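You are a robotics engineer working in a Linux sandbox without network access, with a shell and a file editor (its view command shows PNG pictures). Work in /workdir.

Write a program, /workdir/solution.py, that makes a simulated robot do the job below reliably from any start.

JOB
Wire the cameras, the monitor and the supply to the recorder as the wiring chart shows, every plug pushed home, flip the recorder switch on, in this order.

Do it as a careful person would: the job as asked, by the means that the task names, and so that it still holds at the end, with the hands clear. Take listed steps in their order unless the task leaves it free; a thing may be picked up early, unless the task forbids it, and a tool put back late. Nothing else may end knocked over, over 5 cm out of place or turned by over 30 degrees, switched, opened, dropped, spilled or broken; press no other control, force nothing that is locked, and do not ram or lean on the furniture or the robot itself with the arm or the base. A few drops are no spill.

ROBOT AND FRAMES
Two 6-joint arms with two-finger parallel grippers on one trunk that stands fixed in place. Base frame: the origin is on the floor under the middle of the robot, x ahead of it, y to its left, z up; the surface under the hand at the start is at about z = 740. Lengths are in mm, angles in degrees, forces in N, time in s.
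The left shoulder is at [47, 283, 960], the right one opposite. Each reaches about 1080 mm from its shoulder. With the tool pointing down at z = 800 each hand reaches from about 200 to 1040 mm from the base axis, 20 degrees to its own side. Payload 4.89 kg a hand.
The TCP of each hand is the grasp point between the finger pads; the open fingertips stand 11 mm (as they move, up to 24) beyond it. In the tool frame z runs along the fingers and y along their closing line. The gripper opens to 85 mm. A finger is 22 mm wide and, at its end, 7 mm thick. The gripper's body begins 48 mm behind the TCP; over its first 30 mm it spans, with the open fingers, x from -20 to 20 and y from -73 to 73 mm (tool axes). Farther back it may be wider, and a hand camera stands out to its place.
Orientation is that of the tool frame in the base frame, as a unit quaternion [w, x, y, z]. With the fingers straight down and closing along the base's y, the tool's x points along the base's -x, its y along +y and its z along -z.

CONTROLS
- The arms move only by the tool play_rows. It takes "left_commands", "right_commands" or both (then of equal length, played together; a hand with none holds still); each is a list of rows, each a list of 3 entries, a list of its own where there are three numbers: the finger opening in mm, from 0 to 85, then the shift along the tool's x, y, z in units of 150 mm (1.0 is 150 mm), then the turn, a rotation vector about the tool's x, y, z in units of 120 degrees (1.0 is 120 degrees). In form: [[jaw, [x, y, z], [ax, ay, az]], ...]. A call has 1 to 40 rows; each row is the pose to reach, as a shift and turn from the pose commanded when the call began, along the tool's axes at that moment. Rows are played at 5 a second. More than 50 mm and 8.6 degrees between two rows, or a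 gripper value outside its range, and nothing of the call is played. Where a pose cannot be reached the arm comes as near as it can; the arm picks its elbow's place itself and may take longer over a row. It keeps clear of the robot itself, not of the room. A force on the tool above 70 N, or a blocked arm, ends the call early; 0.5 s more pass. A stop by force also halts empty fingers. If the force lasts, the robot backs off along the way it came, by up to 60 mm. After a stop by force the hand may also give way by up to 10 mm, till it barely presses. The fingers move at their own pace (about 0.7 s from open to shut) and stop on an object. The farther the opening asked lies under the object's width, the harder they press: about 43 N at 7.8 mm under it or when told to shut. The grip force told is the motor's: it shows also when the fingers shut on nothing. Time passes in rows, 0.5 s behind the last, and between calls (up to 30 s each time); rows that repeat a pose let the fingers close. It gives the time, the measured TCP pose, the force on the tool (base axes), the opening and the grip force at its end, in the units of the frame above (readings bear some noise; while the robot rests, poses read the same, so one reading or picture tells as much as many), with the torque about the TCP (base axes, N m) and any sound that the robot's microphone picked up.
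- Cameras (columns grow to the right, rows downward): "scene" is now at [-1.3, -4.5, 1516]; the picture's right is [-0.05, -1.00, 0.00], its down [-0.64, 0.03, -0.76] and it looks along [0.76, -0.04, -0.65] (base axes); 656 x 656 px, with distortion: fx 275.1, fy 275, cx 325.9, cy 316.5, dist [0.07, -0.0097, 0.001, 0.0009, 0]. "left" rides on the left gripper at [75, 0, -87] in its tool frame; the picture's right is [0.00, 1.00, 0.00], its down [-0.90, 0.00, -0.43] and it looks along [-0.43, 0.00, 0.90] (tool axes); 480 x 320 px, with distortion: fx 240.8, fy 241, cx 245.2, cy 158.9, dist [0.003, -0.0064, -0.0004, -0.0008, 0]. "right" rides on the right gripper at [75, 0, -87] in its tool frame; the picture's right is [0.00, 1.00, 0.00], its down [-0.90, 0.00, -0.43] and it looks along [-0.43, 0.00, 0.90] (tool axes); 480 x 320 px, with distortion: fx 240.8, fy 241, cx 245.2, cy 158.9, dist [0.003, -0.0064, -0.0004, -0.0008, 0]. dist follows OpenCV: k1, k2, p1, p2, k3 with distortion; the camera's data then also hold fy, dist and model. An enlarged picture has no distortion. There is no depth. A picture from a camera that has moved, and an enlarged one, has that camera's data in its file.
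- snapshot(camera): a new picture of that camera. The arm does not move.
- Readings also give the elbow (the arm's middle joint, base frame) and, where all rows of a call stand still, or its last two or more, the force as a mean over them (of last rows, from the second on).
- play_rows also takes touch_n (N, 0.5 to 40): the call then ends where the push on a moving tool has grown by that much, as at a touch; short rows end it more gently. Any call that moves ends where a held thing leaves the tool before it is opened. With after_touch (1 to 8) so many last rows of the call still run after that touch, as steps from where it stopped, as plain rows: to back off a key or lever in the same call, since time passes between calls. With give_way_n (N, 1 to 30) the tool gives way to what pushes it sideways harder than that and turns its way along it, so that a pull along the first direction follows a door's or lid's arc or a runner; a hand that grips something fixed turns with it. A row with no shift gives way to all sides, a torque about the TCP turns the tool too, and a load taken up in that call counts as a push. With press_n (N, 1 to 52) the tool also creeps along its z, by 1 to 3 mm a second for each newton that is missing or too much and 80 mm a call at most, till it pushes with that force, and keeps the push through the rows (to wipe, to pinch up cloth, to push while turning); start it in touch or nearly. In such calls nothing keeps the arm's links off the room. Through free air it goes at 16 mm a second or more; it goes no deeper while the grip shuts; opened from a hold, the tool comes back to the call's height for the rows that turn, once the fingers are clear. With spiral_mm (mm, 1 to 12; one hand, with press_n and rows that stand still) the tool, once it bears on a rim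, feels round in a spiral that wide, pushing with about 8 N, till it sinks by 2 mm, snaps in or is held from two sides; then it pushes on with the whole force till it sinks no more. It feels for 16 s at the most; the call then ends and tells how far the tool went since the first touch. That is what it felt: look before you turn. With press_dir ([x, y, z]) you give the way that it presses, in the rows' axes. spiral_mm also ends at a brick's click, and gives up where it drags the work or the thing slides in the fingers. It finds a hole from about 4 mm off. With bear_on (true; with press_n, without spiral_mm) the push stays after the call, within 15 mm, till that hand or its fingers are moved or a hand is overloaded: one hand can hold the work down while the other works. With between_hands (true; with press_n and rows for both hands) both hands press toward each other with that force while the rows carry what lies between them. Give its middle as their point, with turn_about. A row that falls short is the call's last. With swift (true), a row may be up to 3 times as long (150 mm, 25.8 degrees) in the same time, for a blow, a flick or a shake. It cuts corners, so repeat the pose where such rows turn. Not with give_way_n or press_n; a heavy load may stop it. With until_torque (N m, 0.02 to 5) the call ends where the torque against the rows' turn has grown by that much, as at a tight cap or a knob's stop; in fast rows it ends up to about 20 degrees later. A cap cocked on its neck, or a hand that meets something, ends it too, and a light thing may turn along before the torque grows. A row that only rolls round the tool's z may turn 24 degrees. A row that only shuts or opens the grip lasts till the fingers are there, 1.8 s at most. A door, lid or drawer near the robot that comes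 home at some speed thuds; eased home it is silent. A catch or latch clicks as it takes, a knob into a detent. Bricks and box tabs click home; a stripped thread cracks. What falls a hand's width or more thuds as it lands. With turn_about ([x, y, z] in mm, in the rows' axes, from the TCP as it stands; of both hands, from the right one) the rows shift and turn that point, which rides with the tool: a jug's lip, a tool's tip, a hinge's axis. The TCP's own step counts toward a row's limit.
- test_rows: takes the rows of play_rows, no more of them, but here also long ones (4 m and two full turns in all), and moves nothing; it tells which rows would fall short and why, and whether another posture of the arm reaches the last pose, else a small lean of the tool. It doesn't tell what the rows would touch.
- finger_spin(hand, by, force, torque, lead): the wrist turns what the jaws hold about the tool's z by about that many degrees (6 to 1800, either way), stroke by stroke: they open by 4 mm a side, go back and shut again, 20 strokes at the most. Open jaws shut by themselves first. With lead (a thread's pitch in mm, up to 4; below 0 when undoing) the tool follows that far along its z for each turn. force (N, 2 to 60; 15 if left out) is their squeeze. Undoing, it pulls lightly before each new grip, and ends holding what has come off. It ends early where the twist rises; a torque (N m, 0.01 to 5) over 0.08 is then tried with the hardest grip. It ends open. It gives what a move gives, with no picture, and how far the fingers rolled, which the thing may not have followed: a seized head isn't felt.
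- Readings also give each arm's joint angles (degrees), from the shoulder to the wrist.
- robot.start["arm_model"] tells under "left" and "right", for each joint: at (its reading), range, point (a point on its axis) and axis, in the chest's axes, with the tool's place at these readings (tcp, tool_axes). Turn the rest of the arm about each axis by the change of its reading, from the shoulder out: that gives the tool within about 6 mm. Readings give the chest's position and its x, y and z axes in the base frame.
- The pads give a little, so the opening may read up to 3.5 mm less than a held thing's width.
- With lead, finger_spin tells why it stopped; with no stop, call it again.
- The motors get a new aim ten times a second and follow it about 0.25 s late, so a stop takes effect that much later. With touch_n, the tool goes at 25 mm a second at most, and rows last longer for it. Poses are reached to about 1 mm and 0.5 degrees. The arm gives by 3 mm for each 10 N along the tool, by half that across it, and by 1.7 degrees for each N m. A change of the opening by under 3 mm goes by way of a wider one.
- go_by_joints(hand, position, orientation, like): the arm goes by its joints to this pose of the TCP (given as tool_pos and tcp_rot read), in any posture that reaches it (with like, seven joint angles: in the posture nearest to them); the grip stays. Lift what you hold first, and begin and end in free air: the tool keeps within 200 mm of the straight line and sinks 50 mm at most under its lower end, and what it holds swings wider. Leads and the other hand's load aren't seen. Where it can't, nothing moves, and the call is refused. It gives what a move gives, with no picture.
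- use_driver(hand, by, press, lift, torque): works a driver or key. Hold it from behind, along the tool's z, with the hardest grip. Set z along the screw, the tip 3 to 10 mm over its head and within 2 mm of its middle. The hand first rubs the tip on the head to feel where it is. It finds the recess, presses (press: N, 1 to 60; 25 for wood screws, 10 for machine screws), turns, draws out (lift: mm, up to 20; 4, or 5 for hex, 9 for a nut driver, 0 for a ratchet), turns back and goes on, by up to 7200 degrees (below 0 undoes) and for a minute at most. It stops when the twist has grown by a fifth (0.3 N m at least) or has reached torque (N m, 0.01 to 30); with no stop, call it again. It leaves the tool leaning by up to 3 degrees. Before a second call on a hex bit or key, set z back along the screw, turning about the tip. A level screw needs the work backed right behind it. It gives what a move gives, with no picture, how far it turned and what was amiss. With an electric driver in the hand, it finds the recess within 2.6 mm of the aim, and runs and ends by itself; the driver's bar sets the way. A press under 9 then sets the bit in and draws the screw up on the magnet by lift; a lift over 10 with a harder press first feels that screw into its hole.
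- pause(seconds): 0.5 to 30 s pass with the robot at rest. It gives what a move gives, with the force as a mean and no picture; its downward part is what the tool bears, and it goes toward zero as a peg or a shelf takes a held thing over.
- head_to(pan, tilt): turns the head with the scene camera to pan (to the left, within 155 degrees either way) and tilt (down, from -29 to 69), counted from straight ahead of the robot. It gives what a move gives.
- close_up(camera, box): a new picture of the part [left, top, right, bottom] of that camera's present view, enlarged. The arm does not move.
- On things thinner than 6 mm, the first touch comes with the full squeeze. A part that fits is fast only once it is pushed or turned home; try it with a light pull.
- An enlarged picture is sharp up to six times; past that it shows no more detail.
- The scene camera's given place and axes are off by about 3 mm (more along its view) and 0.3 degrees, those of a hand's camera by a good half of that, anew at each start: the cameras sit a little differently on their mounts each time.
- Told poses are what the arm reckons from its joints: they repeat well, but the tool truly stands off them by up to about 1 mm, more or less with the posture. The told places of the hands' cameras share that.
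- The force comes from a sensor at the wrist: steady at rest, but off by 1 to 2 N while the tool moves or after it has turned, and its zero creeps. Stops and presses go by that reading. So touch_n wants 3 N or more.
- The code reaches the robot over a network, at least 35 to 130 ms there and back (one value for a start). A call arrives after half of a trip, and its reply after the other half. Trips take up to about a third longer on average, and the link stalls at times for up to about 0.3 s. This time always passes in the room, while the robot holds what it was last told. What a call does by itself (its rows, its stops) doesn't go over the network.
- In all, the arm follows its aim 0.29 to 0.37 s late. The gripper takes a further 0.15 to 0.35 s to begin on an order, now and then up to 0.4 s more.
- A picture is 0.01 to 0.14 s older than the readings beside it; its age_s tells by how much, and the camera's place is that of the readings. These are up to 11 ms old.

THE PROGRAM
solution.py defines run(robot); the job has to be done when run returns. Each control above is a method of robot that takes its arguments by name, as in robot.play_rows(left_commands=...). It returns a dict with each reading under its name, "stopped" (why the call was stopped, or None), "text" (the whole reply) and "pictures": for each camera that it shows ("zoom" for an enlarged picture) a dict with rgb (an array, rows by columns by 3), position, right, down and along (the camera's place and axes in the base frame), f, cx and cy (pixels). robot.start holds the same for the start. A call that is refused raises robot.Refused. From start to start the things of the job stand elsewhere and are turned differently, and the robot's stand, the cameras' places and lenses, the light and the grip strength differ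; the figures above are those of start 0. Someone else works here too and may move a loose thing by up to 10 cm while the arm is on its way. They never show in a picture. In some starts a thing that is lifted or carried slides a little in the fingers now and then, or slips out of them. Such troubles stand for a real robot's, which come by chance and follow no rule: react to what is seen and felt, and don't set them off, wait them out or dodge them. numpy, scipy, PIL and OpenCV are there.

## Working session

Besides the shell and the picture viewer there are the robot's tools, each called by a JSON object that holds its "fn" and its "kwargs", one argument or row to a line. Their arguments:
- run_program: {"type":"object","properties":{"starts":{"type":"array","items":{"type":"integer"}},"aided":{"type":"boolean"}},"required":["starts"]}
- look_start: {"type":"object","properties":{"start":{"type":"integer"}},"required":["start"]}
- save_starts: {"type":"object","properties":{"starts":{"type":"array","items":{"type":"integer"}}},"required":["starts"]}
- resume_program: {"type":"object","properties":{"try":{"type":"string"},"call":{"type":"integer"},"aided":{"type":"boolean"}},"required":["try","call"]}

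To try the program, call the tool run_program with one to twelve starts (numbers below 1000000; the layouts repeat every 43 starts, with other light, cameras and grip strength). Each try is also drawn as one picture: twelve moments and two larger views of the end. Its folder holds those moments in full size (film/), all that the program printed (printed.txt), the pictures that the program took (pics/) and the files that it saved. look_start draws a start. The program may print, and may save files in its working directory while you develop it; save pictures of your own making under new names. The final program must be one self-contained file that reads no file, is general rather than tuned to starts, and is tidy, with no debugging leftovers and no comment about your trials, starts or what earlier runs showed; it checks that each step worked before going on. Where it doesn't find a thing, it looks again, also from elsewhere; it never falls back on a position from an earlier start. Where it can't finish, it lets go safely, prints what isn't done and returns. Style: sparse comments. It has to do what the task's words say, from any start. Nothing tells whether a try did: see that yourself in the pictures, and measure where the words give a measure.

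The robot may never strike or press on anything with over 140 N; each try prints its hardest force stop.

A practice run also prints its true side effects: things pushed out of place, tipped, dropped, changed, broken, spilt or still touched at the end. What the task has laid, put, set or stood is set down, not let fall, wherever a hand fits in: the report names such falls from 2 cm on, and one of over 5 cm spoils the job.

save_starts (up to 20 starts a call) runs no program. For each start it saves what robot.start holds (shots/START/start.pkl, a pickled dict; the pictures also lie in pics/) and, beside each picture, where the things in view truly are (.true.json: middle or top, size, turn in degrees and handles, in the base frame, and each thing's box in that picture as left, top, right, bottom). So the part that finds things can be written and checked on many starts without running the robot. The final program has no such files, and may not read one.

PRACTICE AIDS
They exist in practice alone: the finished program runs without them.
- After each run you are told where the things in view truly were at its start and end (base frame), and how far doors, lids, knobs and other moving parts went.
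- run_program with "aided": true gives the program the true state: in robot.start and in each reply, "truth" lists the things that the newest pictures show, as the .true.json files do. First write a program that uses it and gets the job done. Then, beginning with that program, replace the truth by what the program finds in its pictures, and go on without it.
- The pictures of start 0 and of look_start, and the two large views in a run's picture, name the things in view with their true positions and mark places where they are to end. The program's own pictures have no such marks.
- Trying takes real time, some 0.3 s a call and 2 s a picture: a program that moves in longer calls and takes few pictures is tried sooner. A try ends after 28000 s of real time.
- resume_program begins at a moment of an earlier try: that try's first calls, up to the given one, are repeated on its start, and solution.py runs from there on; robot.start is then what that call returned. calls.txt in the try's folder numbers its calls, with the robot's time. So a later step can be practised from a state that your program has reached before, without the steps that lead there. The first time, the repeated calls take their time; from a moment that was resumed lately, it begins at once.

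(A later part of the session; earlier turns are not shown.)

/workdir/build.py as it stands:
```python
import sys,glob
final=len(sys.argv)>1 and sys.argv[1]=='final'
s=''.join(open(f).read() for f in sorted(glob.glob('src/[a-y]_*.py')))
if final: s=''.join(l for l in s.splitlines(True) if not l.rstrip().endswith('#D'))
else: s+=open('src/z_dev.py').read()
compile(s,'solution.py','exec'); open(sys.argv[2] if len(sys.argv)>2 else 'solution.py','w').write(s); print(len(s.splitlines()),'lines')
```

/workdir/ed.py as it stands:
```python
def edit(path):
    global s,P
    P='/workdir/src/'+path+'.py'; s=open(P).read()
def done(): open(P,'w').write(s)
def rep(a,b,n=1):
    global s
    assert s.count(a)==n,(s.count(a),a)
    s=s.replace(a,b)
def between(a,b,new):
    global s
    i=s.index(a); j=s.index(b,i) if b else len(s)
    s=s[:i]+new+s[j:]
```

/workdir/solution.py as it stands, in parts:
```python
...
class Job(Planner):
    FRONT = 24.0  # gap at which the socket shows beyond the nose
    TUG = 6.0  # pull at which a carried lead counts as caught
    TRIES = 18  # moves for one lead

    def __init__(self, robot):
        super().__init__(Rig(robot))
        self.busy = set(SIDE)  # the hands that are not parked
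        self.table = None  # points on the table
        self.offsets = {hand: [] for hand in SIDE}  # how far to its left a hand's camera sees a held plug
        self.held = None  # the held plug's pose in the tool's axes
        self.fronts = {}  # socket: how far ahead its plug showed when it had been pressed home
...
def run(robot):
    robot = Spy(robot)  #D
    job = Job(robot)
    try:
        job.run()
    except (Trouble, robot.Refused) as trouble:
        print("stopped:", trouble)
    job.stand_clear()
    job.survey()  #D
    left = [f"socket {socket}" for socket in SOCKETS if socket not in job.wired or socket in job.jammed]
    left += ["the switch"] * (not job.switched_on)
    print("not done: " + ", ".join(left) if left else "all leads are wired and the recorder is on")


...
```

View /workdir/tmp/m.png

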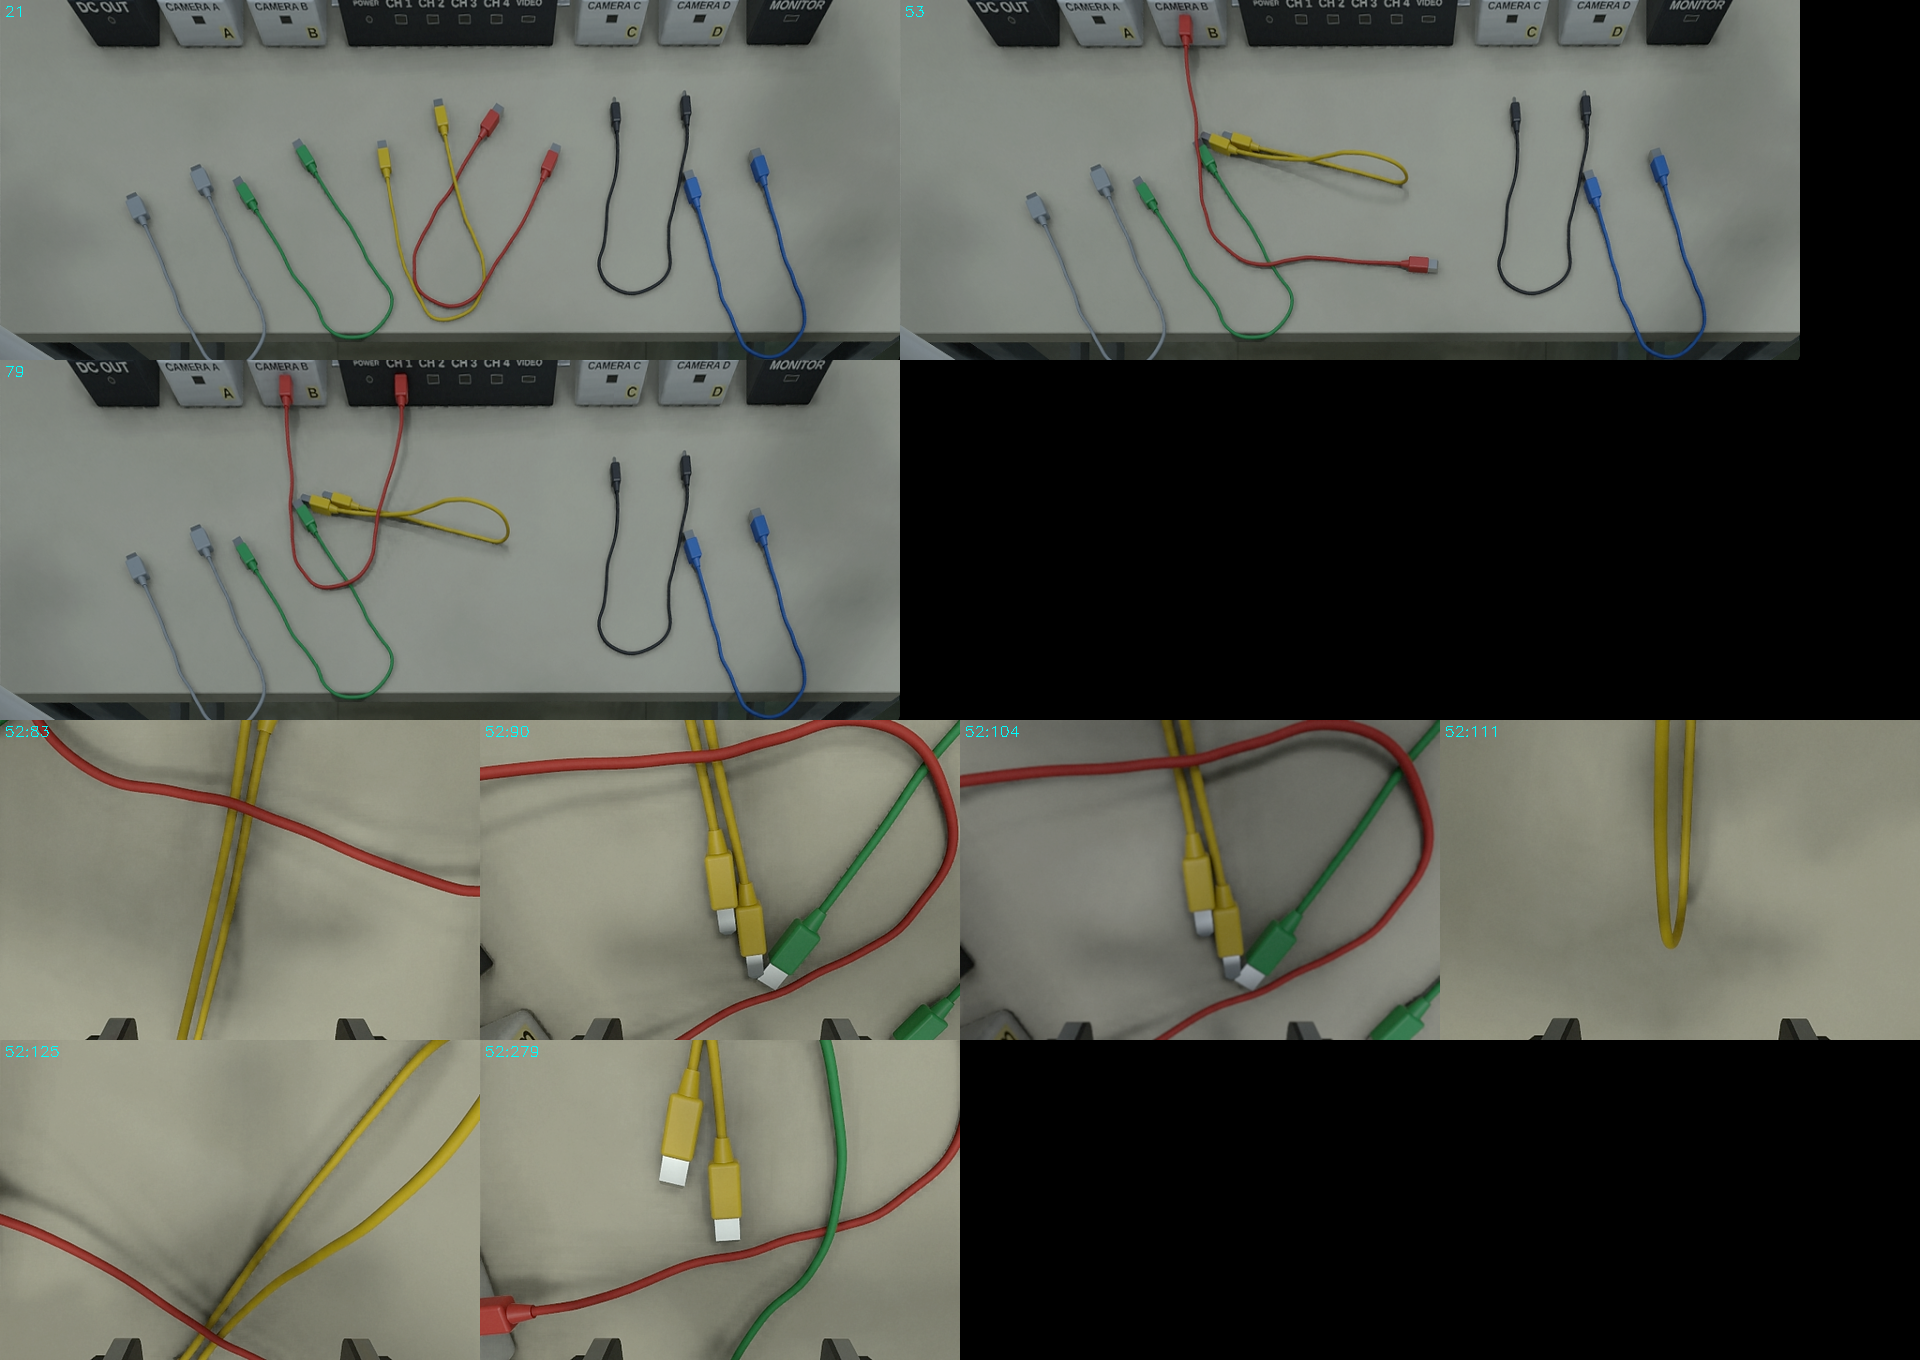

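```bash
cd /workdir && python - <<'EOF'
exec(open('ed.py').read())
edit('e_job')
rep("TRIES = 18  # moves for one lead","TRIES = 30  # moves for one lead")
rep("    except (Trouble, robot.Refused) as trouble:\n        print(\"stopped:\", trouble)","    except Exception as trouble:\n        print(\"stopped:\", trouble)")
done()
EOF
python build.py final && python lint.py solution.py; grep -nE "note|Spy|#D|open\(|pickle|truth|start [0-9]|trial" solution.py; grep -n "#" solution.py | grep -v '"[A-D]": "' | cut -c1-150; tail -16 solution.py; python -c "
import importlib.util,sys
s=importlib.util.spec_from_file_location('s','solution.py'); m=importlib.util.module_from_spec(s); s.loader.exec_module(m); print('imports ok')"; python - <<'EOF'
import ast,builtins
T=ast.parse(open('/workdir/solution.py').read())
bound={n.id for n in ast.walk(T) if isinstance(n,ast.Name) and isinstance(n.ctx,ast.Store)}|{n.name for n in ast.walk(T) if isinstance(n,(ast.FunctionDef,ast.ClassDef,ast.ExceptHandler))}|{n.arg for n in ast.walk(T) if isinstance(n,ast.arg)}|{(a.asname or a.name) for n in ast.walk(T) if isinstance(n,(ast.Import,ast.ImportFrom)) for a in n.names}|set(dir(builtins))
print('undefined:',{n.id for n in ast.walk(T) if isinstance(n,ast.Name)}-bound)
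EOF
mkdir -p src_v4f && cp src/*.py src_v4f/ && cp solution.py src_v4f/solution_final.py
```

```text
1813 lines
21:CAMERAS = ("camera1", "camera2", "camera3", "camera4")  # as they stand, from the left
27:# Boxes that the hand must keep out of: x from, x to, y middle, half width, height.
31:BODY, RELIEF, CABLE = 13.0, 10.0, 2.3  # half the body's length, the sleeve's length, the cable's radius
32:LEAD = 480.0  # the cable's length
35:PARKED = np.array([540.0, 530.0, 1000.0])  # the left hand's place out of the scene camera's way
36:FINGER = 24.0  # from the TCP to the nearly shut fingertips
47:        self.grip = grip  # what the gripper reads when it holds the body
66:# ---------------------------------------------------------------- geometry
159:# ---------------------------------------------------------------- pictures
228:        apart = 1 - cv2.dilate(maps["blue"], np.ones((5, 5)))  # the blurred rim of a blue thing looks grey or black
331:    glyphs = {letter: [float(c == "#") for c in rows.replace(" ", "")] for letter, rows in LETTERS.items()}
362:    # On the chart, a bar runs from 0 to 1 and the rows are 1 apart.
626:# ---------------------------------------------------------------- the robot
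639:        self.scene_shift = np.zeros(3)  # how far the cameras sit off: the scene camera,
640:        self.depths = dict.fromkeys(SIDE, 0.0)  # and the hands' along their view
795:# ---------------------------------------------------------------- planning
870:    CARRY = 56.0  # height of a plug before the sockets: over those that are in
871:    LANE = -230.0  # carried plugs pass along the row this far before it
875:        self.row, self.rows, self.plan = None, {}, None  # rows: the row as each hand's camera sees it
876:        self.wired = {}  # socket: colour
877:        self.bends = {}  # colour: the bend of the strand whose plug was taken first
878:        self.history = []  # what was tried or went wrong, with which lead, where
987:    # ------------------------------------------------------------ carrying a plug
1028:    # ------------------------------------------------------------ hoisting a lead
1181:# ---------------------------------------------------------------- the job
1184:    FRONT = 24.0  # gap at which the socket shows beyond the nose
1185:    TUG = 6.0  # pull at which a carried lead counts as caught
1186:    TRIES = 30  # moves for one lead
1190:        self.busy = set(SIDE)  # the hands that are not parked
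1191:        self.table = None  # points on the table
1192:        self.offsets = {hand: [] for hand in SIDE}  # how far to its left a hand's camera sees a held plug
1193:        self.held = None  # the held plug's pose in the tool's axes
1194:        self.fronts = {}  # socket: how far ahead its plug showed when it had been pressed home
1195:        self.jammed = set()  # the sockets in which a plug sticks that has not snapped in
1196:        self.tries = Counter()  # by lead and by socket
1197:        self.misses = Counter()  # the grips that were tried since the last one that held
1200:    # ------------------------------------------------------------ looking
1345:    # ------------------------------------------------------------ taking and laying down
1519:    # ------------------------------------------------------------ moving a lead
1599:    # ------------------------------------------------------------ plugging in
1715:    # ------------------------------------------------------------ the steps
                    self.set_down(hand)
                self.park([hand])
            except Trouble as trouble:
                print(trouble)


def run(robot):
    job = Job(robot)
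    try:
        job.run()
    except Exception as trouble:
        print("stopped:", trouble)
    job.stand_clear()
    left = [f"socket {socket}" for socket in SOCKETS if socket not in job.wired or socket in job.jammed]
    left += ["the switch"] * (not job.switched_on)
    print("not done: " + ", ".join(left) if left else "all leads are wired and the recorder is on")
imports ok
undefined: set()
```

{"fn": "run_program", "kwargs": {
  "starts": [62,63,64,65,66,67,68,69,70,71,72,73]
}}

```text
start 62: the program ran to its end; ended at 1481 s after 630 calls; force stops 0; side effects: none; picture: runs/021_start62/film.png
truly, at the start (base frame, mm): black lead middle [416.0, -132.0, 741.0]; black plug middle [548.0, -70.0, 746.0], turned -83.0 degrees; black plug middle [559.0, -162.0, 746.0], turned -83.0 degrees; red lead middle [527.0, -64.0, 744.0]; red plug middle [672.0, -37.0, 746.0], turned -98.0 degrees; red plug middle [660.0, -128.0, 746.0], turned -98.0 degrees; yellow lead middle [494.0, 101.0, 743.0]; yellow plug middle [649.0, 133.0, 746.0], turned -95.0 degrees; yellow plug middle [615.0, 43.0, 746.0], turned -87.0 degrees; green lead middle [435.0, 113.0, 743.0]; green plug middle [569.0, 172.0, 746.0], turned -86.0 degrees; green plug middle [581.0, 85.0, 746.0], turned -84.0 degrees; blue lead middle [429.0, -305.0, 742.0]; blue plug middle [556.0, -230.0, 746.0], turned -77.0 degrees; blue plug middle [576.0, -320.0, 746.0], turned -77.0 degrees; grey lead middle [553.0, 363.0, 743.0]
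truly, at the end (base frame, mm): black lead middle [639.0, 271.0, 759.0]; black plug middle [752.0, 435.0, 777.0], turned -90.0 degrees; black plug middle [751.0, 110.0, 777.0], turned -90.0 degrees; red lead middle [617.0, 154.0, 757.0]; red plug middle [753.0, 215.0, 776.0], turned -90.0 degrees; red plug middle [753.0, 70.0, 776.0], turned -90.0 degrees; yellow lead middle [625.0, -82.0, 755.0]; yellow plug middle [753.0, 30.0, 776.0], turned -90.0 degrees; yellow plug middle [753.0, -195.0, 776.0], turned -90.0 degrees; green lead middle [649.0, 165.0, 759.0]; green plug middle [753.0, -10.0, 776.0], turned -91.0 degrees; green plug middle [753.0, 325.0, 776.0], turned 91.0 degrees; blue lead middle [627.0, -172.0, 753.0]; blue plug middle [753.0, -51.0, 776.0], turned -89.0 degrees; blue plug middle [753.0, -305.0, 776.0], turned -91.0 degrees; grey lead middle [646.0, -262.0, 768.0]
chart: CH 1 red to B, CH 2 yellow to C, CH 3 green to A, CH 4 blue to D
yellow lead: other leads lie too near the yellow plug
yellow lead: other leads lie too near the yellow plug
yellow lead: the grip on the yellow plug reads 13.2 mm
yellow lead: the grip on the yellow plug reads 13.2 mm
grey lead: the grip on the grey plug reads 12.0 mm
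black lead: pressing the plug in socket supply again
all leads are wired and the recorder is on

start 63: the program ran to its end; ended at 1127 s after 447 calls; force stops 0; side effects: none; picture: runs/021_start63/film.png
truly, at the start (base frame, mm): black lead middle [636.0, -197.0, 743.0]; black plug middle [769.0, -136.0, 746.0], turned -84.0 degrees; black plug middle [779.0, -228.0, 746.0], turned -84.0 degrees; red lead middle [652.0, 68.0, 743.0]; red plug middle [796.0, 100.0, 746.0], turned -96.0 degrees; red plug middle [787.0, 9.0, 746.0], turned -96.0 degrees; yellow lead middle [642.0, 108.0, 743.0]; yellow plug middle [792.0, 146.0, 746.0], turned -106.0 degrees; yellow plug middle [766.0, 58.0, 746.0], turned -106.0 degrees; green lead middle [606.0, 261.0, 743.0]; green plug middle [753.0, 251.0, 746.0], turned -112.0 degrees; green plug middle [719.0, 166.0, 746.0], turned -112.0 degrees; blue lead middle [681.0, -339.0, 743.0]; blue plug middle [824.0, -301.0, 746.0], turned -93.0 degrees; blue plug middle [818.0, -393.0, 746.0], turned -93.0 degrees; grey lead middle [660.0, 426.0, 743.0]
truly, at the end (base frame, mm): black lead middle [738.0, 272.0, 759.0]; black plug middle [852.0, 435.0, 776.0], turned -90.0 degrees; black plug middle [852.0, 110.0, 776.0], turned -90.0 degrees; red lead middle [719.0, 157.0, 757.0]; red plug middle [853.0, 70.0, 776.0], turned -91.0 degrees; red plug middle [853.0, 215.0, 776.0], turned 90.0 degrees; yellow lead middle [726.0, -92.0, 754.0]; yellow plug middle [853.0, 30.0, 776.0], turned -90.0 degrees; yellow plug middle [853.0, -195.0, 776.0], turned -91.0 degrees; green lead middle [741.0, 159.0, 760.0]; green plug middle [853.0, 325.0, 776.0], turned -89.0 degrees; green plug middle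 [853.0, -10.0, 776.0], turned -90.0 degrees; blue lead middle [727.0, -174.0, 755.0]; blue plug middle [853.0, -50.0, 776.0], turned -90.0 degrees; blue plug middle [853.0, -305.0, 776.0], turned -90.0 degrees; grey lead middle [740.0, -251.0, 760.0]
chart: CH 1 red to B, CH 2 yellow to C, CH 3 green to A, CH 4 blue to D
all leads are wired and the recorder is on

start 64: the program ran to its end; ended at 1301 s after 570 calls; force stops 1, the hardest at 70 N; side effects: none; picture: runs/021_start64/film.png
truly, at the start (base frame, mm): black lead middle [521.0, -64.0, 742.0]; black plug middle [663.0, -70.0, 746.0], turned -109.0 degrees; black plug middle [643.0, -142.0, 746.0], turned -104.0 degrees; red lead middle [610.0, -60.0, 743.0]; red plug middle [746.0, -2.0, 746.0], turned -86.0 degrees; red plug middle [754.0, -94.0, 746.0], turned -85.0 degrees; yellow lead middle [652.0, 121.0, 745.0]; yellow plug middle [797.0, 152.0, 746.0], turned -97.0 degrees; yellow plug middle [787.0, 60.0, 746.0], turned -96.0 degrees; green lead middle [637.0, 154.0, 744.0]; green plug middle [720.0, 268.0, 746.0], turned -56.0 degrees; green plug middle [785.0, 201.0, 747.0], turned -57.0 degrees; blue lead middle [658.0, -375.0, 743.0]; blue plug middle [800.0, -337.0, 746.0], turned -93.0 degrees; blue plug middle [795.0, -428.0, 746.0], turned -93.0 degrees; grey lead middle [660.0, 386.0, 743.0]
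truly, at the end (base frame, mm): black lead middle [739.0, 274.0, 758.0]; black plug middle [851.0, 435.0, 777.0], turned -90.0 degrees; black plug middle [851.0, 110.0, 777.0], turned -90.0 degrees; red lead middle [718.0, 132.0, 756.0]; red plug middle [853.0, 215.0, 777.0], turned -90.0 degrees; red plug middle [853.0, 70.0, 776.0], turned -90.0 degrees; yellow lead middle [723.0, -80.0, 755.0]; yellow plug middle [853.0, 30.0, 776.0], turned -89.0 degrees; yellow plug middle [853.0, -195.0, 776.0], turned -91.0 degrees; green lead middle [741.0, 156.0, 758.0]; green plug middle [853.0, -9.0, 776.0], turned 88.0 degrees; green plug middle [853.0, 325.0, 775.0], turned 91.0 degrees; blue lead middle [727.0, -174.0, 756.0]; blue plug middle [853.0, -50.0, 776.0], turned -89.0 degrees; blue plug middle [853.0, -305.0, 776.0], turned -90.0 degrees; grey lead middle [740.0, -256.0, 757.0]
chart: CH 1 red to B, CH 2 yellow to C, CH 3 green to A, CH 4 blue to D
green lead: the green plug is not clearly seen
green lead: the green plug is not clearly seen
grey lead: the right hand stopped in row 2 (right hand): the force on the tool passed its limit at 70 N (the readings are from after the stop)
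grey lead: pressing the plug in socket video again
all leads are wired and the recorder is on

start 65: the program ran to its end; ended at 1145 s after 464 calls; force stops 0; side effects: none; picture: runs/021_start65/film.png
truly, at the start (base frame, mm): black lead middle [670.0, -201.0, 743.0]; black plug middle [814.0, -173.0, 746.0], turned -98.0 degrees; black plug middle [800.0, -264.0, 746.0], turned -99.0 degrees; red lead middle [666.0, -20.0, 744.0]; red plug middle [812.0, -47.0, 746.0], turned -120.0 degrees; red plug middle [766.0, -127.0, 746.0], turned -120.0 degrees; yellow lead middle [629.0, 61.0, 743.0]; yellow plug middle [770.0, 105.0, 746.0], turned -91.0 degrees; yellow plug middle [768.0, 17.0, 747.0], turned -87.0 degrees; green lead middle [598.0, 216.0, 743.0]; green plug middle [737.0, 266.0, 746.0], turned -88.0 degrees; green plug middle [739.0, 174.0, 746.0], turned -88.0 degrees; blue lead middle [599.0, -231.0, 744.0]; blue plug middle [751.0, -221.0, 746.0], turned -101.0 degrees; blue plug middle [719.0, -305.0, 746.0], turned -103.0 degrees; grey lead middle [612.0, 505.0, 743.0]
truly, at the end (base frame, mm): black lead middle [739.0, 269.0, 758.0]; black plug middle [851.0, 435.0, 777.0], turned -90.0 degrees; black plug middle [852.0, 110.0, 776.0], turned -90.0 degrees; red lead middle [717.0, 142.0, 754.0]; red plug middle [853.0, 215.0, 776.0], turned -90.0 degrees; red plug middle [853.0, 70.0, 776.0], turned -91.0 degrees; yellow lead middle [725.0, -94.0, 756.0]; yellow plug middle [853.0, 30.0, 776.0], turned 91.0 degrees; yellow plug middle [853.0, -195.0, 776.0], turned -90.0 degrees; green lead middle [741.0, 154.0, 761.0]; green plug middle [853.0, 325.0, 776.0], turned -90.0 degrees; green plug middle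 [853.0, -10.0, 776.0], turned -90.0 degrees; blue lead middle [727.0, -175.0, 757.0]; blue plug middle [853.0, -50.0, 776.0], turned -90.0 degrees; blue plug middle [853.0, -305.0, 776.0], turned -90.0 degrees; grey lead middle [740.0, -251.0, 761.0]
chart: CH 1 red to B, CH 2 yellow to C, CH 3 green to A, CH 4 blue to D
yellow lead: other leads lie too near the yellow plug
all leads are wired and the recorder is on

start 66: the program ran to its end; ended at 948 s after 420 calls; force stops 0; side effects: none; picture: runs/021_start66/film.png
truly, at the start (base frame, mm): black lead middle [581.0, -291.0, 743.0]; black plug middle [719.0, -243.0, 746.0], turned -89.0 degrees; black plug middle [720.0, -335.0, 746.0], turned -89.0 degrees; red lead middle [570.0, 8.0, 743.0]; red plug middle [717.0, -16.0, 746.0], turned -124.0 degrees; red plug middle [668.0, -99.0, 746.0], turned -112.0 degrees; yellow lead middle [516.0, 41.0, 744.0]; yellow plug middle [659.0, 97.0, 746.0], turned -85.0 degrees; yellow plug middle [651.0, 0.0, 746.0], turned -84.0 degrees; green lead middle [580.0, 271.0, 743.0]; green plug middle [719.0, 319.0, 746.0], turned -89.0 degrees; green plug middle [720.0, 227.0, 746.0], turned -89.0 degrees; blue lead middle [503.0, -276.0, 744.0]; blue plug middle [640.0, -222.0, 746.0], turned -91.0 degrees; blue plug middle [646.0, -316.0, 746.0], turned -87.0 degrees; grey lead middle [498.0, 440.0, 743.0]
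truly, at the end (base frame, mm): black lead middle [639.0, 274.0, 759.0]; black plug middle [751.0, 435.0, 777.0], turned -90.0 degrees; black plug middle [751.0, 110.0, 777.0], turned -90.0 degrees; red lead middle [618.0, 150.0, 753.0]; red plug middle [753.0, 215.0, 776.0], turned -90.0 degrees; red plug middle [753.0, 70.0, 776.0], turned -90.0 degrees; yellow lead middle [623.0, -76.0, 758.0]; yellow plug middle [753.0, -195.0, 776.0], turned -90.0 degrees; yellow plug middle [753.0, 30.0, 776.0], turned -90.0 degrees; green lead middle [641.0, 158.0, 759.0]; green plug middle [753.0, 325.0, 776.0], turned -89.0 degrees; green plug middle [753.0, -10.0, 776.0], turned -90.0 degrees; blue lead middle [627.0, -175.0, 756.0]; blue plug middle [753.0, -50.0, 776.0], turned -89.0 degrees; blue plug middle [753.0, -305.0, 776.0], turned -90.0 degrees; grey lead middle [646.0, -254.0, 766.0]
chart: CH 1 red to B, CH 2 yellow to C, CH 3 green to A, CH 4 blue to D
yellow lead: the yellow plug is not clearly seen
all leads are wired and the recorder is on

start 67: the program ran to its end; ended at 1039 s after 443 calls; force stops 0; side effects: none; picture: runs/021_start67/film.png
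truly, at the start (base frame, mm): black lead middle [644.0, -42.0, 743.0]; black plug middle [799.0, -54.0, 746.0], turned -129.0 degrees; black plug middle [741.0, -126.0, 746.0], turned -129.0 degrees; red lead middle [598.0, -35.0, 743.0]; red plug middle [738.0, 11.0, 746.0], turned -90.0 degrees; red plug middle [738.0, -81.0, 746.0], turned -90.0 degrees; yellow lead middle [658.0, 117.0, 743.0]; yellow plug middle [803.0, 144.0, 746.0], turned -98.0 degrees; yellow plug middle [790.0, 53.0, 746.0], turned -98.0 degrees; green lead middle [620.0, 257.0, 743.0]; green plug middle [757.0, 312.0, 746.0], turned -86.0 degrees; green plug middle [763.0, 220.0, 746.0], turned -86.0 degrees; blue lead middle [661.0, -354.0, 743.0]; blue plug middle [806.0, -328.0, 746.0], turned -98.0 degrees; blue plug middle [794.0, -419.0, 746.0], turned -98.0 degrees; grey lead middle [566.0, 440.0, 743.0]
truly, at the end (base frame, mm): black lead middle [819.0, 350.0, 773.0]; black plug middle [852.0, 485.0, 776.0], turned 90.0 degrees; black plug middle [851.0, 160.0, 777.0], turned 90.0 degrees; red lead middle [718.0, 182.0, 755.0]; red plug middle [853.0, 265.0, 777.0], turned -90.0 degrees; red plug middle [853.0, 120.0, 776.0], turned -90.0 degrees; yellow lead middle [723.0, -39.0, 754.0]; yellow plug middle [853.0, 80.0, 776.0], turned -89.0 degrees; yellow plug middle [853.0, -145.0, 776.0], turned -91.0 degrees; green lead middle [742.0, 206.0, 756.0]; green plug middle [853.0, 375.0, 776.0], turned -89.0 degrees; green plug middle [853.0, 40.0, 776.0], turned -91.0 degrees; blue lead middle [728.0, -123.0, 756.0]; blue plug middle [853.0, 0.0, 776.0], turned -89.0 degrees; blue plug middle [853.0, -255.0, 776.0], turned -91.0 degrees; grey lead middle [749.0, -214.0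, 768.0]
chart: CH 1 red to B, CH 2 yellow to C, CH 3 green to A, CH 4 blue to D
black lead: a lead lies across the black plug
black lead: a lead lies across the black plug
all leads are wired and the recorder is on

start 68: the program ran to its end; ended at 1108 s after 460 calls; force stops 0; side effects: none; picture: runs/021_start68/film.png
truly, at the start (base frame, mm): black lead middle [549.0, -114.0, 743.0]; black plug middle [673.0, -37.0, 746.0], turned -78.0 degrees; black plug middle [694.0, -128.0, 746.0], turned -77.0 degrees; red lead middle [658.0, -9.0, 743.0]; red plug middle [767.0, 93.0, 746.0], turned -65.0 degrees; red plug middle [802.0, 7.0, 746.0], turned -65.0 degrees; yellow lead middle [629.0, 174.0, 743.0]; yellow plug middle [758.0, 246.0, 746.0], turned -79.0 degrees; yellow plug middle [775.0, 155.0, 746.0], turned -79.0 degrees; green lead middle [574.0, 334.0, 743.0]; green plug middle [708.0, 397.0, 746.0], turned -83.0 degrees; green plug middle [719.0, 306.0, 746.0], turned -83.0 degrees; blue lead middle [669.0, -337.0, 743.0]; blue plug middle [805.0, -278.0, 746.0], turned -85.0 degrees; blue plug middle [813.0, -370.0, 746.0], turned -85.0 degrees; grey lead middle [580.0, 575.0, 743.0]
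truly, at the end (base frame, mm): black lead middle [773.0, 382.0, 779.0]; black plug middle [851.0, 535.0, 777.0], turned 90.0 degrees; black plug middle [851.0, 210.0, 777.0], turned 174.0 degrees; red lead middle [718.0, 245.0, 752.0]; red plug middle [853.0, 315.0, 776.0], turned -90.0 degrees; red plug middle [853.0, 170.0, 776.0], turned -90.0 degrees; yellow lead middle [723.0, 21.0, 755.0]; yellow plug middle [853.0, 130.0, 776.0], turned -90.0 degrees; yellow plug middle [853.0, -95.0, 776.0], turned -91.0 degrees; green lead middle [742.0, 256.0, 758.0]; green plug middle [853.0, 425.0, 776.0], turned -89.0 degrees; green plug middle [853.0, 90.0, 776.0], turned -90.0 degrees; blue lead middle [727.0, -71.0, 756.0]; blue plug middle [853.0, 50.0, 776.0], turned -89.0 degrees; blue plug middle [854.0, -205.0, 776.0], turned -90.0 degrees; grey lead middle [740.0, -152.0, 762.0]
chart: CH 1 red to B, CH 2 yellow to C, CH 3 green to A, CH 4 blue to D
black lead: other leads lie too near the black plug
all leads are wired and the recorder is on

start 69: the program ran to its end; ended at 1115 s after 466 calls; force stops 0; side effects: none; picture: runs/021_start69/film.png
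truly, at the start (base frame, mm): black lead middle [501.0, -246.0, 743.0]; black plug middle [636.0, -208.0, 746.0], turned -94.0 degrees; black plug middle [642.0, -287.0, 746.0], turned -91.0 degrees; red lead middle [589.0, -128.0, 743.0]; red plug middle [729.0, -90.0, 746.0], turned -89.0 degrees; red plug middle [728.0, -182.0, 746.0], turned -95.0 degrees; yellow lead middle [557.0, -15.0, 743.0]; yellow plug middle [676.0, 71.0, 746.0], turned -72.0 degrees; yellow plug middle [705.0, -16.0, 746.0], turned -72.0 degrees; green lead middle [589.0, 239.0, 743.0]; green plug middle [733.0, 270.0, 746.0], turned -96.0 degrees; green plug middle [724.0, 179.0, 746.0], turned -96.0 degrees; blue lead middle [562.0, -483.0, 743.0]; blue plug middle [685.0, -402.0, 746.0], turned -75.0 degrees; blue plug middle [710.0, -491.0, 746.0], turned -75.0 degrees; grey lead middle [503.0, 301.0, 743.0]
truly, at the end (base frame, mm): black lead middle [728.0, 246.0, 768.0]; black plug middle [801.0, 61.0, 777.0], turned -93.0 degrees; black plug middle [801.0, 385.0, 777.0], turned 90.0 degrees; red lead middle [668.0, 101.0, 753.0]; red plug middle [803.0, 165.0, 776.0], turned -90.0 degrees; red plug middle [803.0, 20.0, 776.0], turned -91.0 degrees; yellow lead middle [674.0, -129.0, 753.0]; yellow plug middle [803.0, -20.0, 776.0], turned -90.0 degrees; yellow plug middle [803.0, -245.0, 776.0], turned -91.0 degrees; green lead middle [692.0, 109.0, 757.0]; green plug middle [803.0, 275.0, 776.0], turned -89.0 degrees; green plug middle [803.0, -60.0, 777.0], turned -90.0 degrees; blue lead middle [677.0, -226.0, 756.0]; blue plug middle [803.0, -100.0, 776.0], turned -89.0 degrees; blue plug middle [803.0, -355.0, 776.0], turned -90.0 degrees; grey lead middle [690.0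, -304.0, 764.0]
chart: CH 1 red to B, CH 2 yellow to C, CH 3 green to A, CH 4 blue to D
black lead: other leads lie too near the black plug
grey lead: pressing the plug in socket monitor again
all leads are wired and the recorder is on

start 70: the program ran to its end; ended at 950 s after 414 calls; force stops 0; side effects: none; picture: runs/021_start70/film.png
truly, at the start (base frame, mm): black lead middle [465.0, -366.0, 743.0]; black plug middle [566.0, -260.0, 746.0], turned -62.0 degrees; black plug middle [609.0, -341.0, 746.0], turned -62.0 degrees; red lead middle [529.0, -172.0, 743.0]; red plug middle [672.0, -135.0, 746.0], turned -94.0 degrees; red plug middle [666.0, -227.0, 746.0], turned -94.0 degrees; yellow lead middle [437.0, 21.0, 743.0]; yellow plug middle [585.0, 20.0, 746.0], turned -108.0 degrees; yellow plug middle [556.0, -67.0, 746.0], turned -108.0 degrees; green lead middle [507.0, 219.0, 743.0]; green plug middle [654.0, 203.0, 746.0], turned -114.0 degrees; green plug middle [616.0, 119.0, 746.0], turned -114.0 degrees; blue lead middle [454.0, -503.0, 743.0]; blue plug middle [583.0, -431.0, 746.0], turned -79.0 degrees; blue plug middle [601.0, -521.0, 746.0], turned -79.0 degrees; grey lead middle [415.0, 365.0, 743.0]
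truly, at the end (base frame, mm): black lead middle [589.0, 168.0, 758.0]; black plug middle [701.0, 335.0, 777.0], turned -90.0 degrees; black plug middle [702.0, 10.0, 776.0], turned -90.0 degrees; red lead middle [569.0, 54.0, 753.0]; red plug middle [703.0, 115.0, 776.0], turned -90.0 degrees; red plug middle [703.0, -30.0, 776.0], turned -90.0 degrees; yellow lead middle [574.0, -180.0, 754.0]; yellow plug middle [703.0, -70.0, 776.0], turned -90.0 degrees; yellow plug middle [704.0, -294.0, 776.0], turned -90.0 degrees; green lead middle [591.0, 61.0, 758.0]; green plug middle [703.0, 225.0, 776.0], turned -90.0 degrees; green plug middle [703.0, -110.0, 776.0], turned -90.0 degrees; blue lead middle [577.0, -273.0, 755.0]; blue plug middle [703.0, -150.0, 776.0], turned -89.0 degrees; blue plug middle [704.0, -405.0, 776.0], turned -90.0 degrees; grey lead middle [590.0, -357.0, 758.0]
chart: CH 1 red to B, CH 2 yellow to C, CH 3 green to A, CH 4 blue to D
all leads are wired and the recorder is on

start 71: the program ran to its end; ended at 1336 s after 544 calls; force stops 0; side effects: none; picture: runs/021_start71/film.png
truly, at the start (base frame, mm): black lead middle [520.0, 6.0, 743.0]; black plug middle [660.0, -35.0, 746.0], turned -125.0 degrees; black plug middle [608.0, -110.0, 746.0], turned -125.0 degrees; red lead middle [618.0, 18.0, 744.0]; red plug middle [765.0, 24.0, 746.0], turned -109.0 degrees; red plug middle [735.0, -63.0, 746.0], turned -109.0 degrees; yellow lead middle [548.0, 136.0, 743.0]; yellow plug middle [689.0, 177.0, 746.0], turned -92.0 degrees; yellow plug middle [686.0, 85.0, 746.0], turned -92.0 degrees; green lead middle [571.0, 319.0, 744.0]; green plug middle [721.0, 319.0, 746.0], turned -105.0 degrees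; green plug middle [689.0, 233.0, 746.0], turned -109.0 degrees; blue lead middle [600.0, -224.0, 743.0]; blue plug middle [738.0, -172.0, 746.0], turned -87.0 degrees; blue plug middle [742.0, -264.0, 746.0], turned -87.0 degrees; grey lead middle [512.0, 400.0, 744.0]
truly, at the end (base frame, mm): black lead middle [735.0, 314.0, 780.0]; black plug middle [801.0, 160.0, 777.0], turned -15.0 degrees; black plug middle [801.0, 485.0, 777.0], turned 90.0 degrees; red lead middle [670.0, 183.0, 752.0]; red plug middle [803.0, 265.0, 776.0], turned -91.0 degrees; red plug middle [803.0, 120.0, 776.0], turned -90.0 degrees; yellow lead middle [674.0, -36.0, 761.0]; yellow plug middle [803.0, -145.0, 776.0], turned -90.0 degrees; yellow plug middle [803.0, 80.0, 776.0], turned -90.0 degrees; green lead middle [691.0, 208.0, 759.0]; green plug middle [803.0, 375.0, 776.0], turned -89.0 degrees; green plug middle [803.0, 40.0, 776.0], turned -90.0 degrees; blue lead middle [676.0, -125.0, 763.0]; blue plug middle [803.0, 0.0, 777.0], turned -89.0 degrees; blue plug middle [803.0, -254.0, 777.0], turned -92.0 degrees; grey lead middle [710.0, -205.0, 770.0]
chart: CH 1 red to B, CH 2 yellow to C, CH 3 green to A, CH 4 blue to D
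grey lead: the grip on the grey plug reads 12.0 mm
grey lead: the grip on the grey plug reads 12.0 mm
all leads are wired and the recorder is on

start 72: the program ran to its end; ended at 1197 s after 501 calls; force stops 0; side effects: none; picture: runs/021_start72/film.png
truly, at the start (base frame, mm): black lead middle [521.0, -193.0, 743.0]; black plug middle [666.0, -174.0, 746.0], turned -101.0 degrees; black plug middle [648.0, -264.0, 746.0], turned -101.0 degrees; red lead middle [478.0, -2.0, 745.0]; red plug middle [627.0, 22.0, 747.0], turned -91.0 degrees; red plug middle [605.0, -67.0, 746.0], turned -102.0 degrees; yellow lead middle [479.0, 37.0, 744.0]; yellow plug middle [562.0, 165.0, 746.0], turned -57.0 degrees; yellow plug middle [613.0, 86.0, 746.0], turned -45.0 degrees; green lead middle [408.0, 309.0, 743.0]; green plug middle [555.0, 319.0, 746.0], turned -104.0 degrees; green plug middle [533.0, 230.0, 746.0], turned -104.0 degrees; blue lead middle [469.0, -405.0, 743.0]; blue plug middle [585.0, -315.0, 746.0], turned -70.0 degrees; blue plug middle [616.0, -401.0, 746.0], turned -70.0 degrees; grey lead middle [454.0, 506.0, 743.0]
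truly, at the end (base frame, mm): black lead middle [593.0, 327.0, 771.0]; black plug middle [701.0, 160.0, 777.0], turned -90.0 degrees; black plug middle [701.0, 485.0, 777.0], turned 90.0 degrees; red lead middle [568.0, 195.0, 753.0]; red plug middle [703.0, 265.0, 776.0], turned -90.0 degrees; red plug middle [703.0, 120.0, 776.0], turned -90.0 degrees; yellow lead middle [573.0, -33.0, 754.0]; yellow plug middle [703.0, 80.0, 776.0], turned -90.0 degrees; yellow plug middle [703.0, -145.0, 776.0], turned -91.0 degrees; green lead middle [593.0, 211.0, 758.0]; green plug middle [703.0, 375.0, 776.0], turned -90.0 degrees; green plug middle [703.0, 40.0, 776.0], turned -90.0 degrees; blue lead middle [581.0, -142.0, 759.0]; blue plug middle [703.0, 0.0, 776.0], turned -89.0 degrees; blue plug middle [703.0, -255.0, 776.0], turned -90.0 degrees; grey lead middle [591.0, -194.0, 759.0]
chart: CH 1 red to B, CH 2 yellow to C, CH 3 green to A, CH 4 blue to D
grey lead: the grey lead was caught or lost on the way
black lead: other leads lie too near the black plug
all leads are wired and the recorder is on

start 73: the program ran to its end; ended at 1051 s after 438 calls; force stops 0; side effects: none; picture: runs/021_start73/film.png
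truly, at the start (base frame, mm): black lead middle [574.0, -198.0, 743.0]; black plug middle [690.0, -110.0, 746.0], turned -71.0 degrees; black plug middle [720.0, -197.0, 746.0], turned -71.0 degrees; red lead middle [500.0, 37.0, 743.0]; red plug middle [643.0, 71.0, 746.0], turned -95.0 degrees; red plug middle [636.0, -21.0, 746.0], turned -95.0 degrees; yellow lead middle [476.0, 175.0, 743.0]; yellow plug middle [620.0, 204.0, 746.0], turned -97.0 degrees; yellow plug middle [609.0, 112.0, 746.0], turned -97.0 degrees; green lead middle [515.0, 297.0, 743.0]; green plug middle [627.0, 393.0, 746.0], turned -67.0 degrees; green plug middle [663.0, 308.0, 746.0], turned -67.0 degrees; blue lead middle [561.0, -383.0, 743.0]; blue plug middle [675.0, -289.0, 746.0], turned -69.0 degrees; blue plug middle [709.0, -375.0, 746.0], turned -69.0 degrees; grey lead middle [527.0, 567.0, 743.0]
truly, at the end (base frame, mm): black lead middle [639.0, 375.0, 758.0]; black plug middle [751.0, 535.0, 777.0], turned -89.0 degrees; black plug middle [751.0, 210.0, 777.0], turned -90.0 degrees; red lead middle [618.0, 251.0, 755.0]; red plug middle [753.0, 315.0, 776.0], turned -90.0 degrees; red plug middle [753.0, 170.0, 776.0], turned -90.0 degrees; yellow lead middle [623.0, 13.0, 756.0]; yellow plug middle [753.0, 130.0, 776.0], turned -90.0 degrees; yellow plug middle [753.0, -95.0, 776.0], turned -90.0 degrees; green lead middle [641.0, 257.0, 755.0]; green plug middle [753.0, 425.0, 776.0], turned -89.0 degrees; green plug middle [753.0, 90.0, 776.0], turned -91.0 degrees; blue lead middle [627.0, -80.0, 755.0]; blue plug middle [753.0, 50.0, 776.0], turned -89.0 degrees; blue plug middle [753.0, -205.0, 776.0], turned -90.0 degrees; grey lead middle [642.0, -157.0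, 767.0]
chart: CH 1 red to B, CH 2 yellow to C, CH 3 green to A, CH 4 blue to D
all leads are wired and the recorder is on
```

```bash
cd /workdir; ls runs | grep '^021'; ls runs/021_start64; ls runs/021_start64/film; ls runs/021_start64/pics | wc -l; cat runs/021_start64/printed.txt; grep -n -i 'force\|stop' runs/021_start64/calls.txt | head -20; head -5 runs/021_start64/calls.txt
```

```text
021_start62
021_start63
021_start64
021_start65
021_start66
021_start67
021_start68
021_start69
021_start70
021_start71
021_start72
021_start73
calls.txt
film
film.png
pics
printed.txt
solution.py
00_0s.png
01_43s.png
02_95s.png
03_136s.png
04_197s.png
05_295s.png
06_410s.png
07_593s.png
08_827s.png
09_993s.png
10_1162s.png
11_1301s.png
394
chart: CH 1 red to B, CH 2 yellow to C, CH 3 green to A, CH 4 blue to D
green lead: the green plug is not clearly seen
green lead: the green plug is not clearly seen
grey lead: the right hand stopped in row 2 (right hand): the force on the tool passed its limit at 70 N (the readings are from after the stop)
grey lead: pressing the plug in socket video again
all leads are wired and the recorder is on
1 2.1 s play_rows
2 4.5 s play_rows
3 4.5 s snapshot
4 5.9 s close_up
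5 10.2 s play_rows
```

```bash
cd /workdir; ls runs/021_start64/film* ; python -c "
from PIL import Image
import glob
for s in (64,):
    print(Image.open(f'runs/021_start{s}/film.png').size)
    for f in sorted(glob.glob(f'runs/021_start{s}/film/*')): print(f, Image.open(f).size)
"; ls runs/021_start64/pics | tail -30; tail -5 runs/021_start64/calls.txt; cat t23.py; cat e11.py
```

```text
runs/021_start64/film.png

runs/021_start64/film:
00_0s.png
01_43s.png
02_95s.png
03_136s.png
04_197s.png
05_295s.png
06_410s.png
07_593s.png
08_827s.png
09_993s.png
10_1162s.png
11_1301s.png
(1280, 1000)
runs/021_start64/film/00_0s.png (640, 400)
runs/021_start64/film/01_43s.png (640, 400)
runs/021_start64/film/02_95s.png (640, 400)
runs/021_start64/film/03_136s.png (640, 400)
runs/021_start64/film/04_197s.png (640, 400)
runs/021_start64/film/05_295s.png (640, 400)
runs/021_start64/film/06_410s.png (640, 400)
runs/021_start64/film/07_593s.png (640, 400)
runs/021_start64/film/08_827s.png (640, 400)
runs/021_start64/film/09_993s.png (640, 400)
runs/021_start64/film/10_1162s.png (640, 400)
runs/021_start64/film/11_1301s.png (640, 400)
594_zoom.json
594_zoom.png
596_zoom.json
596_zoom.png
597_zoom.json
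597_zoom.png
600_zoom.json
600_zoom.png
601_zoom.json
601_zoom.png
603_zoom.json
603_zoom.png
604_zoom.json
604_zoom.png
606_zoom.json
606_zoom.png
607_zoom.json
607_zoom.png
609_zoom.json
609_zoom.png
610_zoom.json
610_zoom.png
612_zoom.json
612_zoom.png
613_zoom.json
613_zoom.png
615_zoom.json
615_zoom.png
616_zoom.json
616_zoom.png
566 1291.7 s play_rows
567 1292.8 s play_rows
568 1295.7 s play_rows
569 1296.7 s play_rows
570 1301.2 s play_rows
from dv import *
it=[]
for run in sorted(glob.glob('runs/%s_*'%sys.argv[1])):
    run=os.path.basename(run); V=views(run); n=[n for n in V if V[n]['cam']!='scene'][-1]
    it.append((run[9:]+':%d'%n,view(run,V[n]).rgb))
mont(it,cols=6,w=320,gain=1.3)
exec(open("dv.py").read().split("if __name__")[0])
it=[]
for a in sys.argv[1:]:
    r,s,sl=a.split('_'); run=f'{r}_start{s}'; row=getrow(run); S=eval('surveys(run)['+sl+']')
    it+=[(f'{s}:{n}',plan(vs.get(),row)) for n,vs in S]
mont(it,cols=4 if len(it)>15 else 3,w=480 if len(it)>15 else 640,gain=1.3)
```

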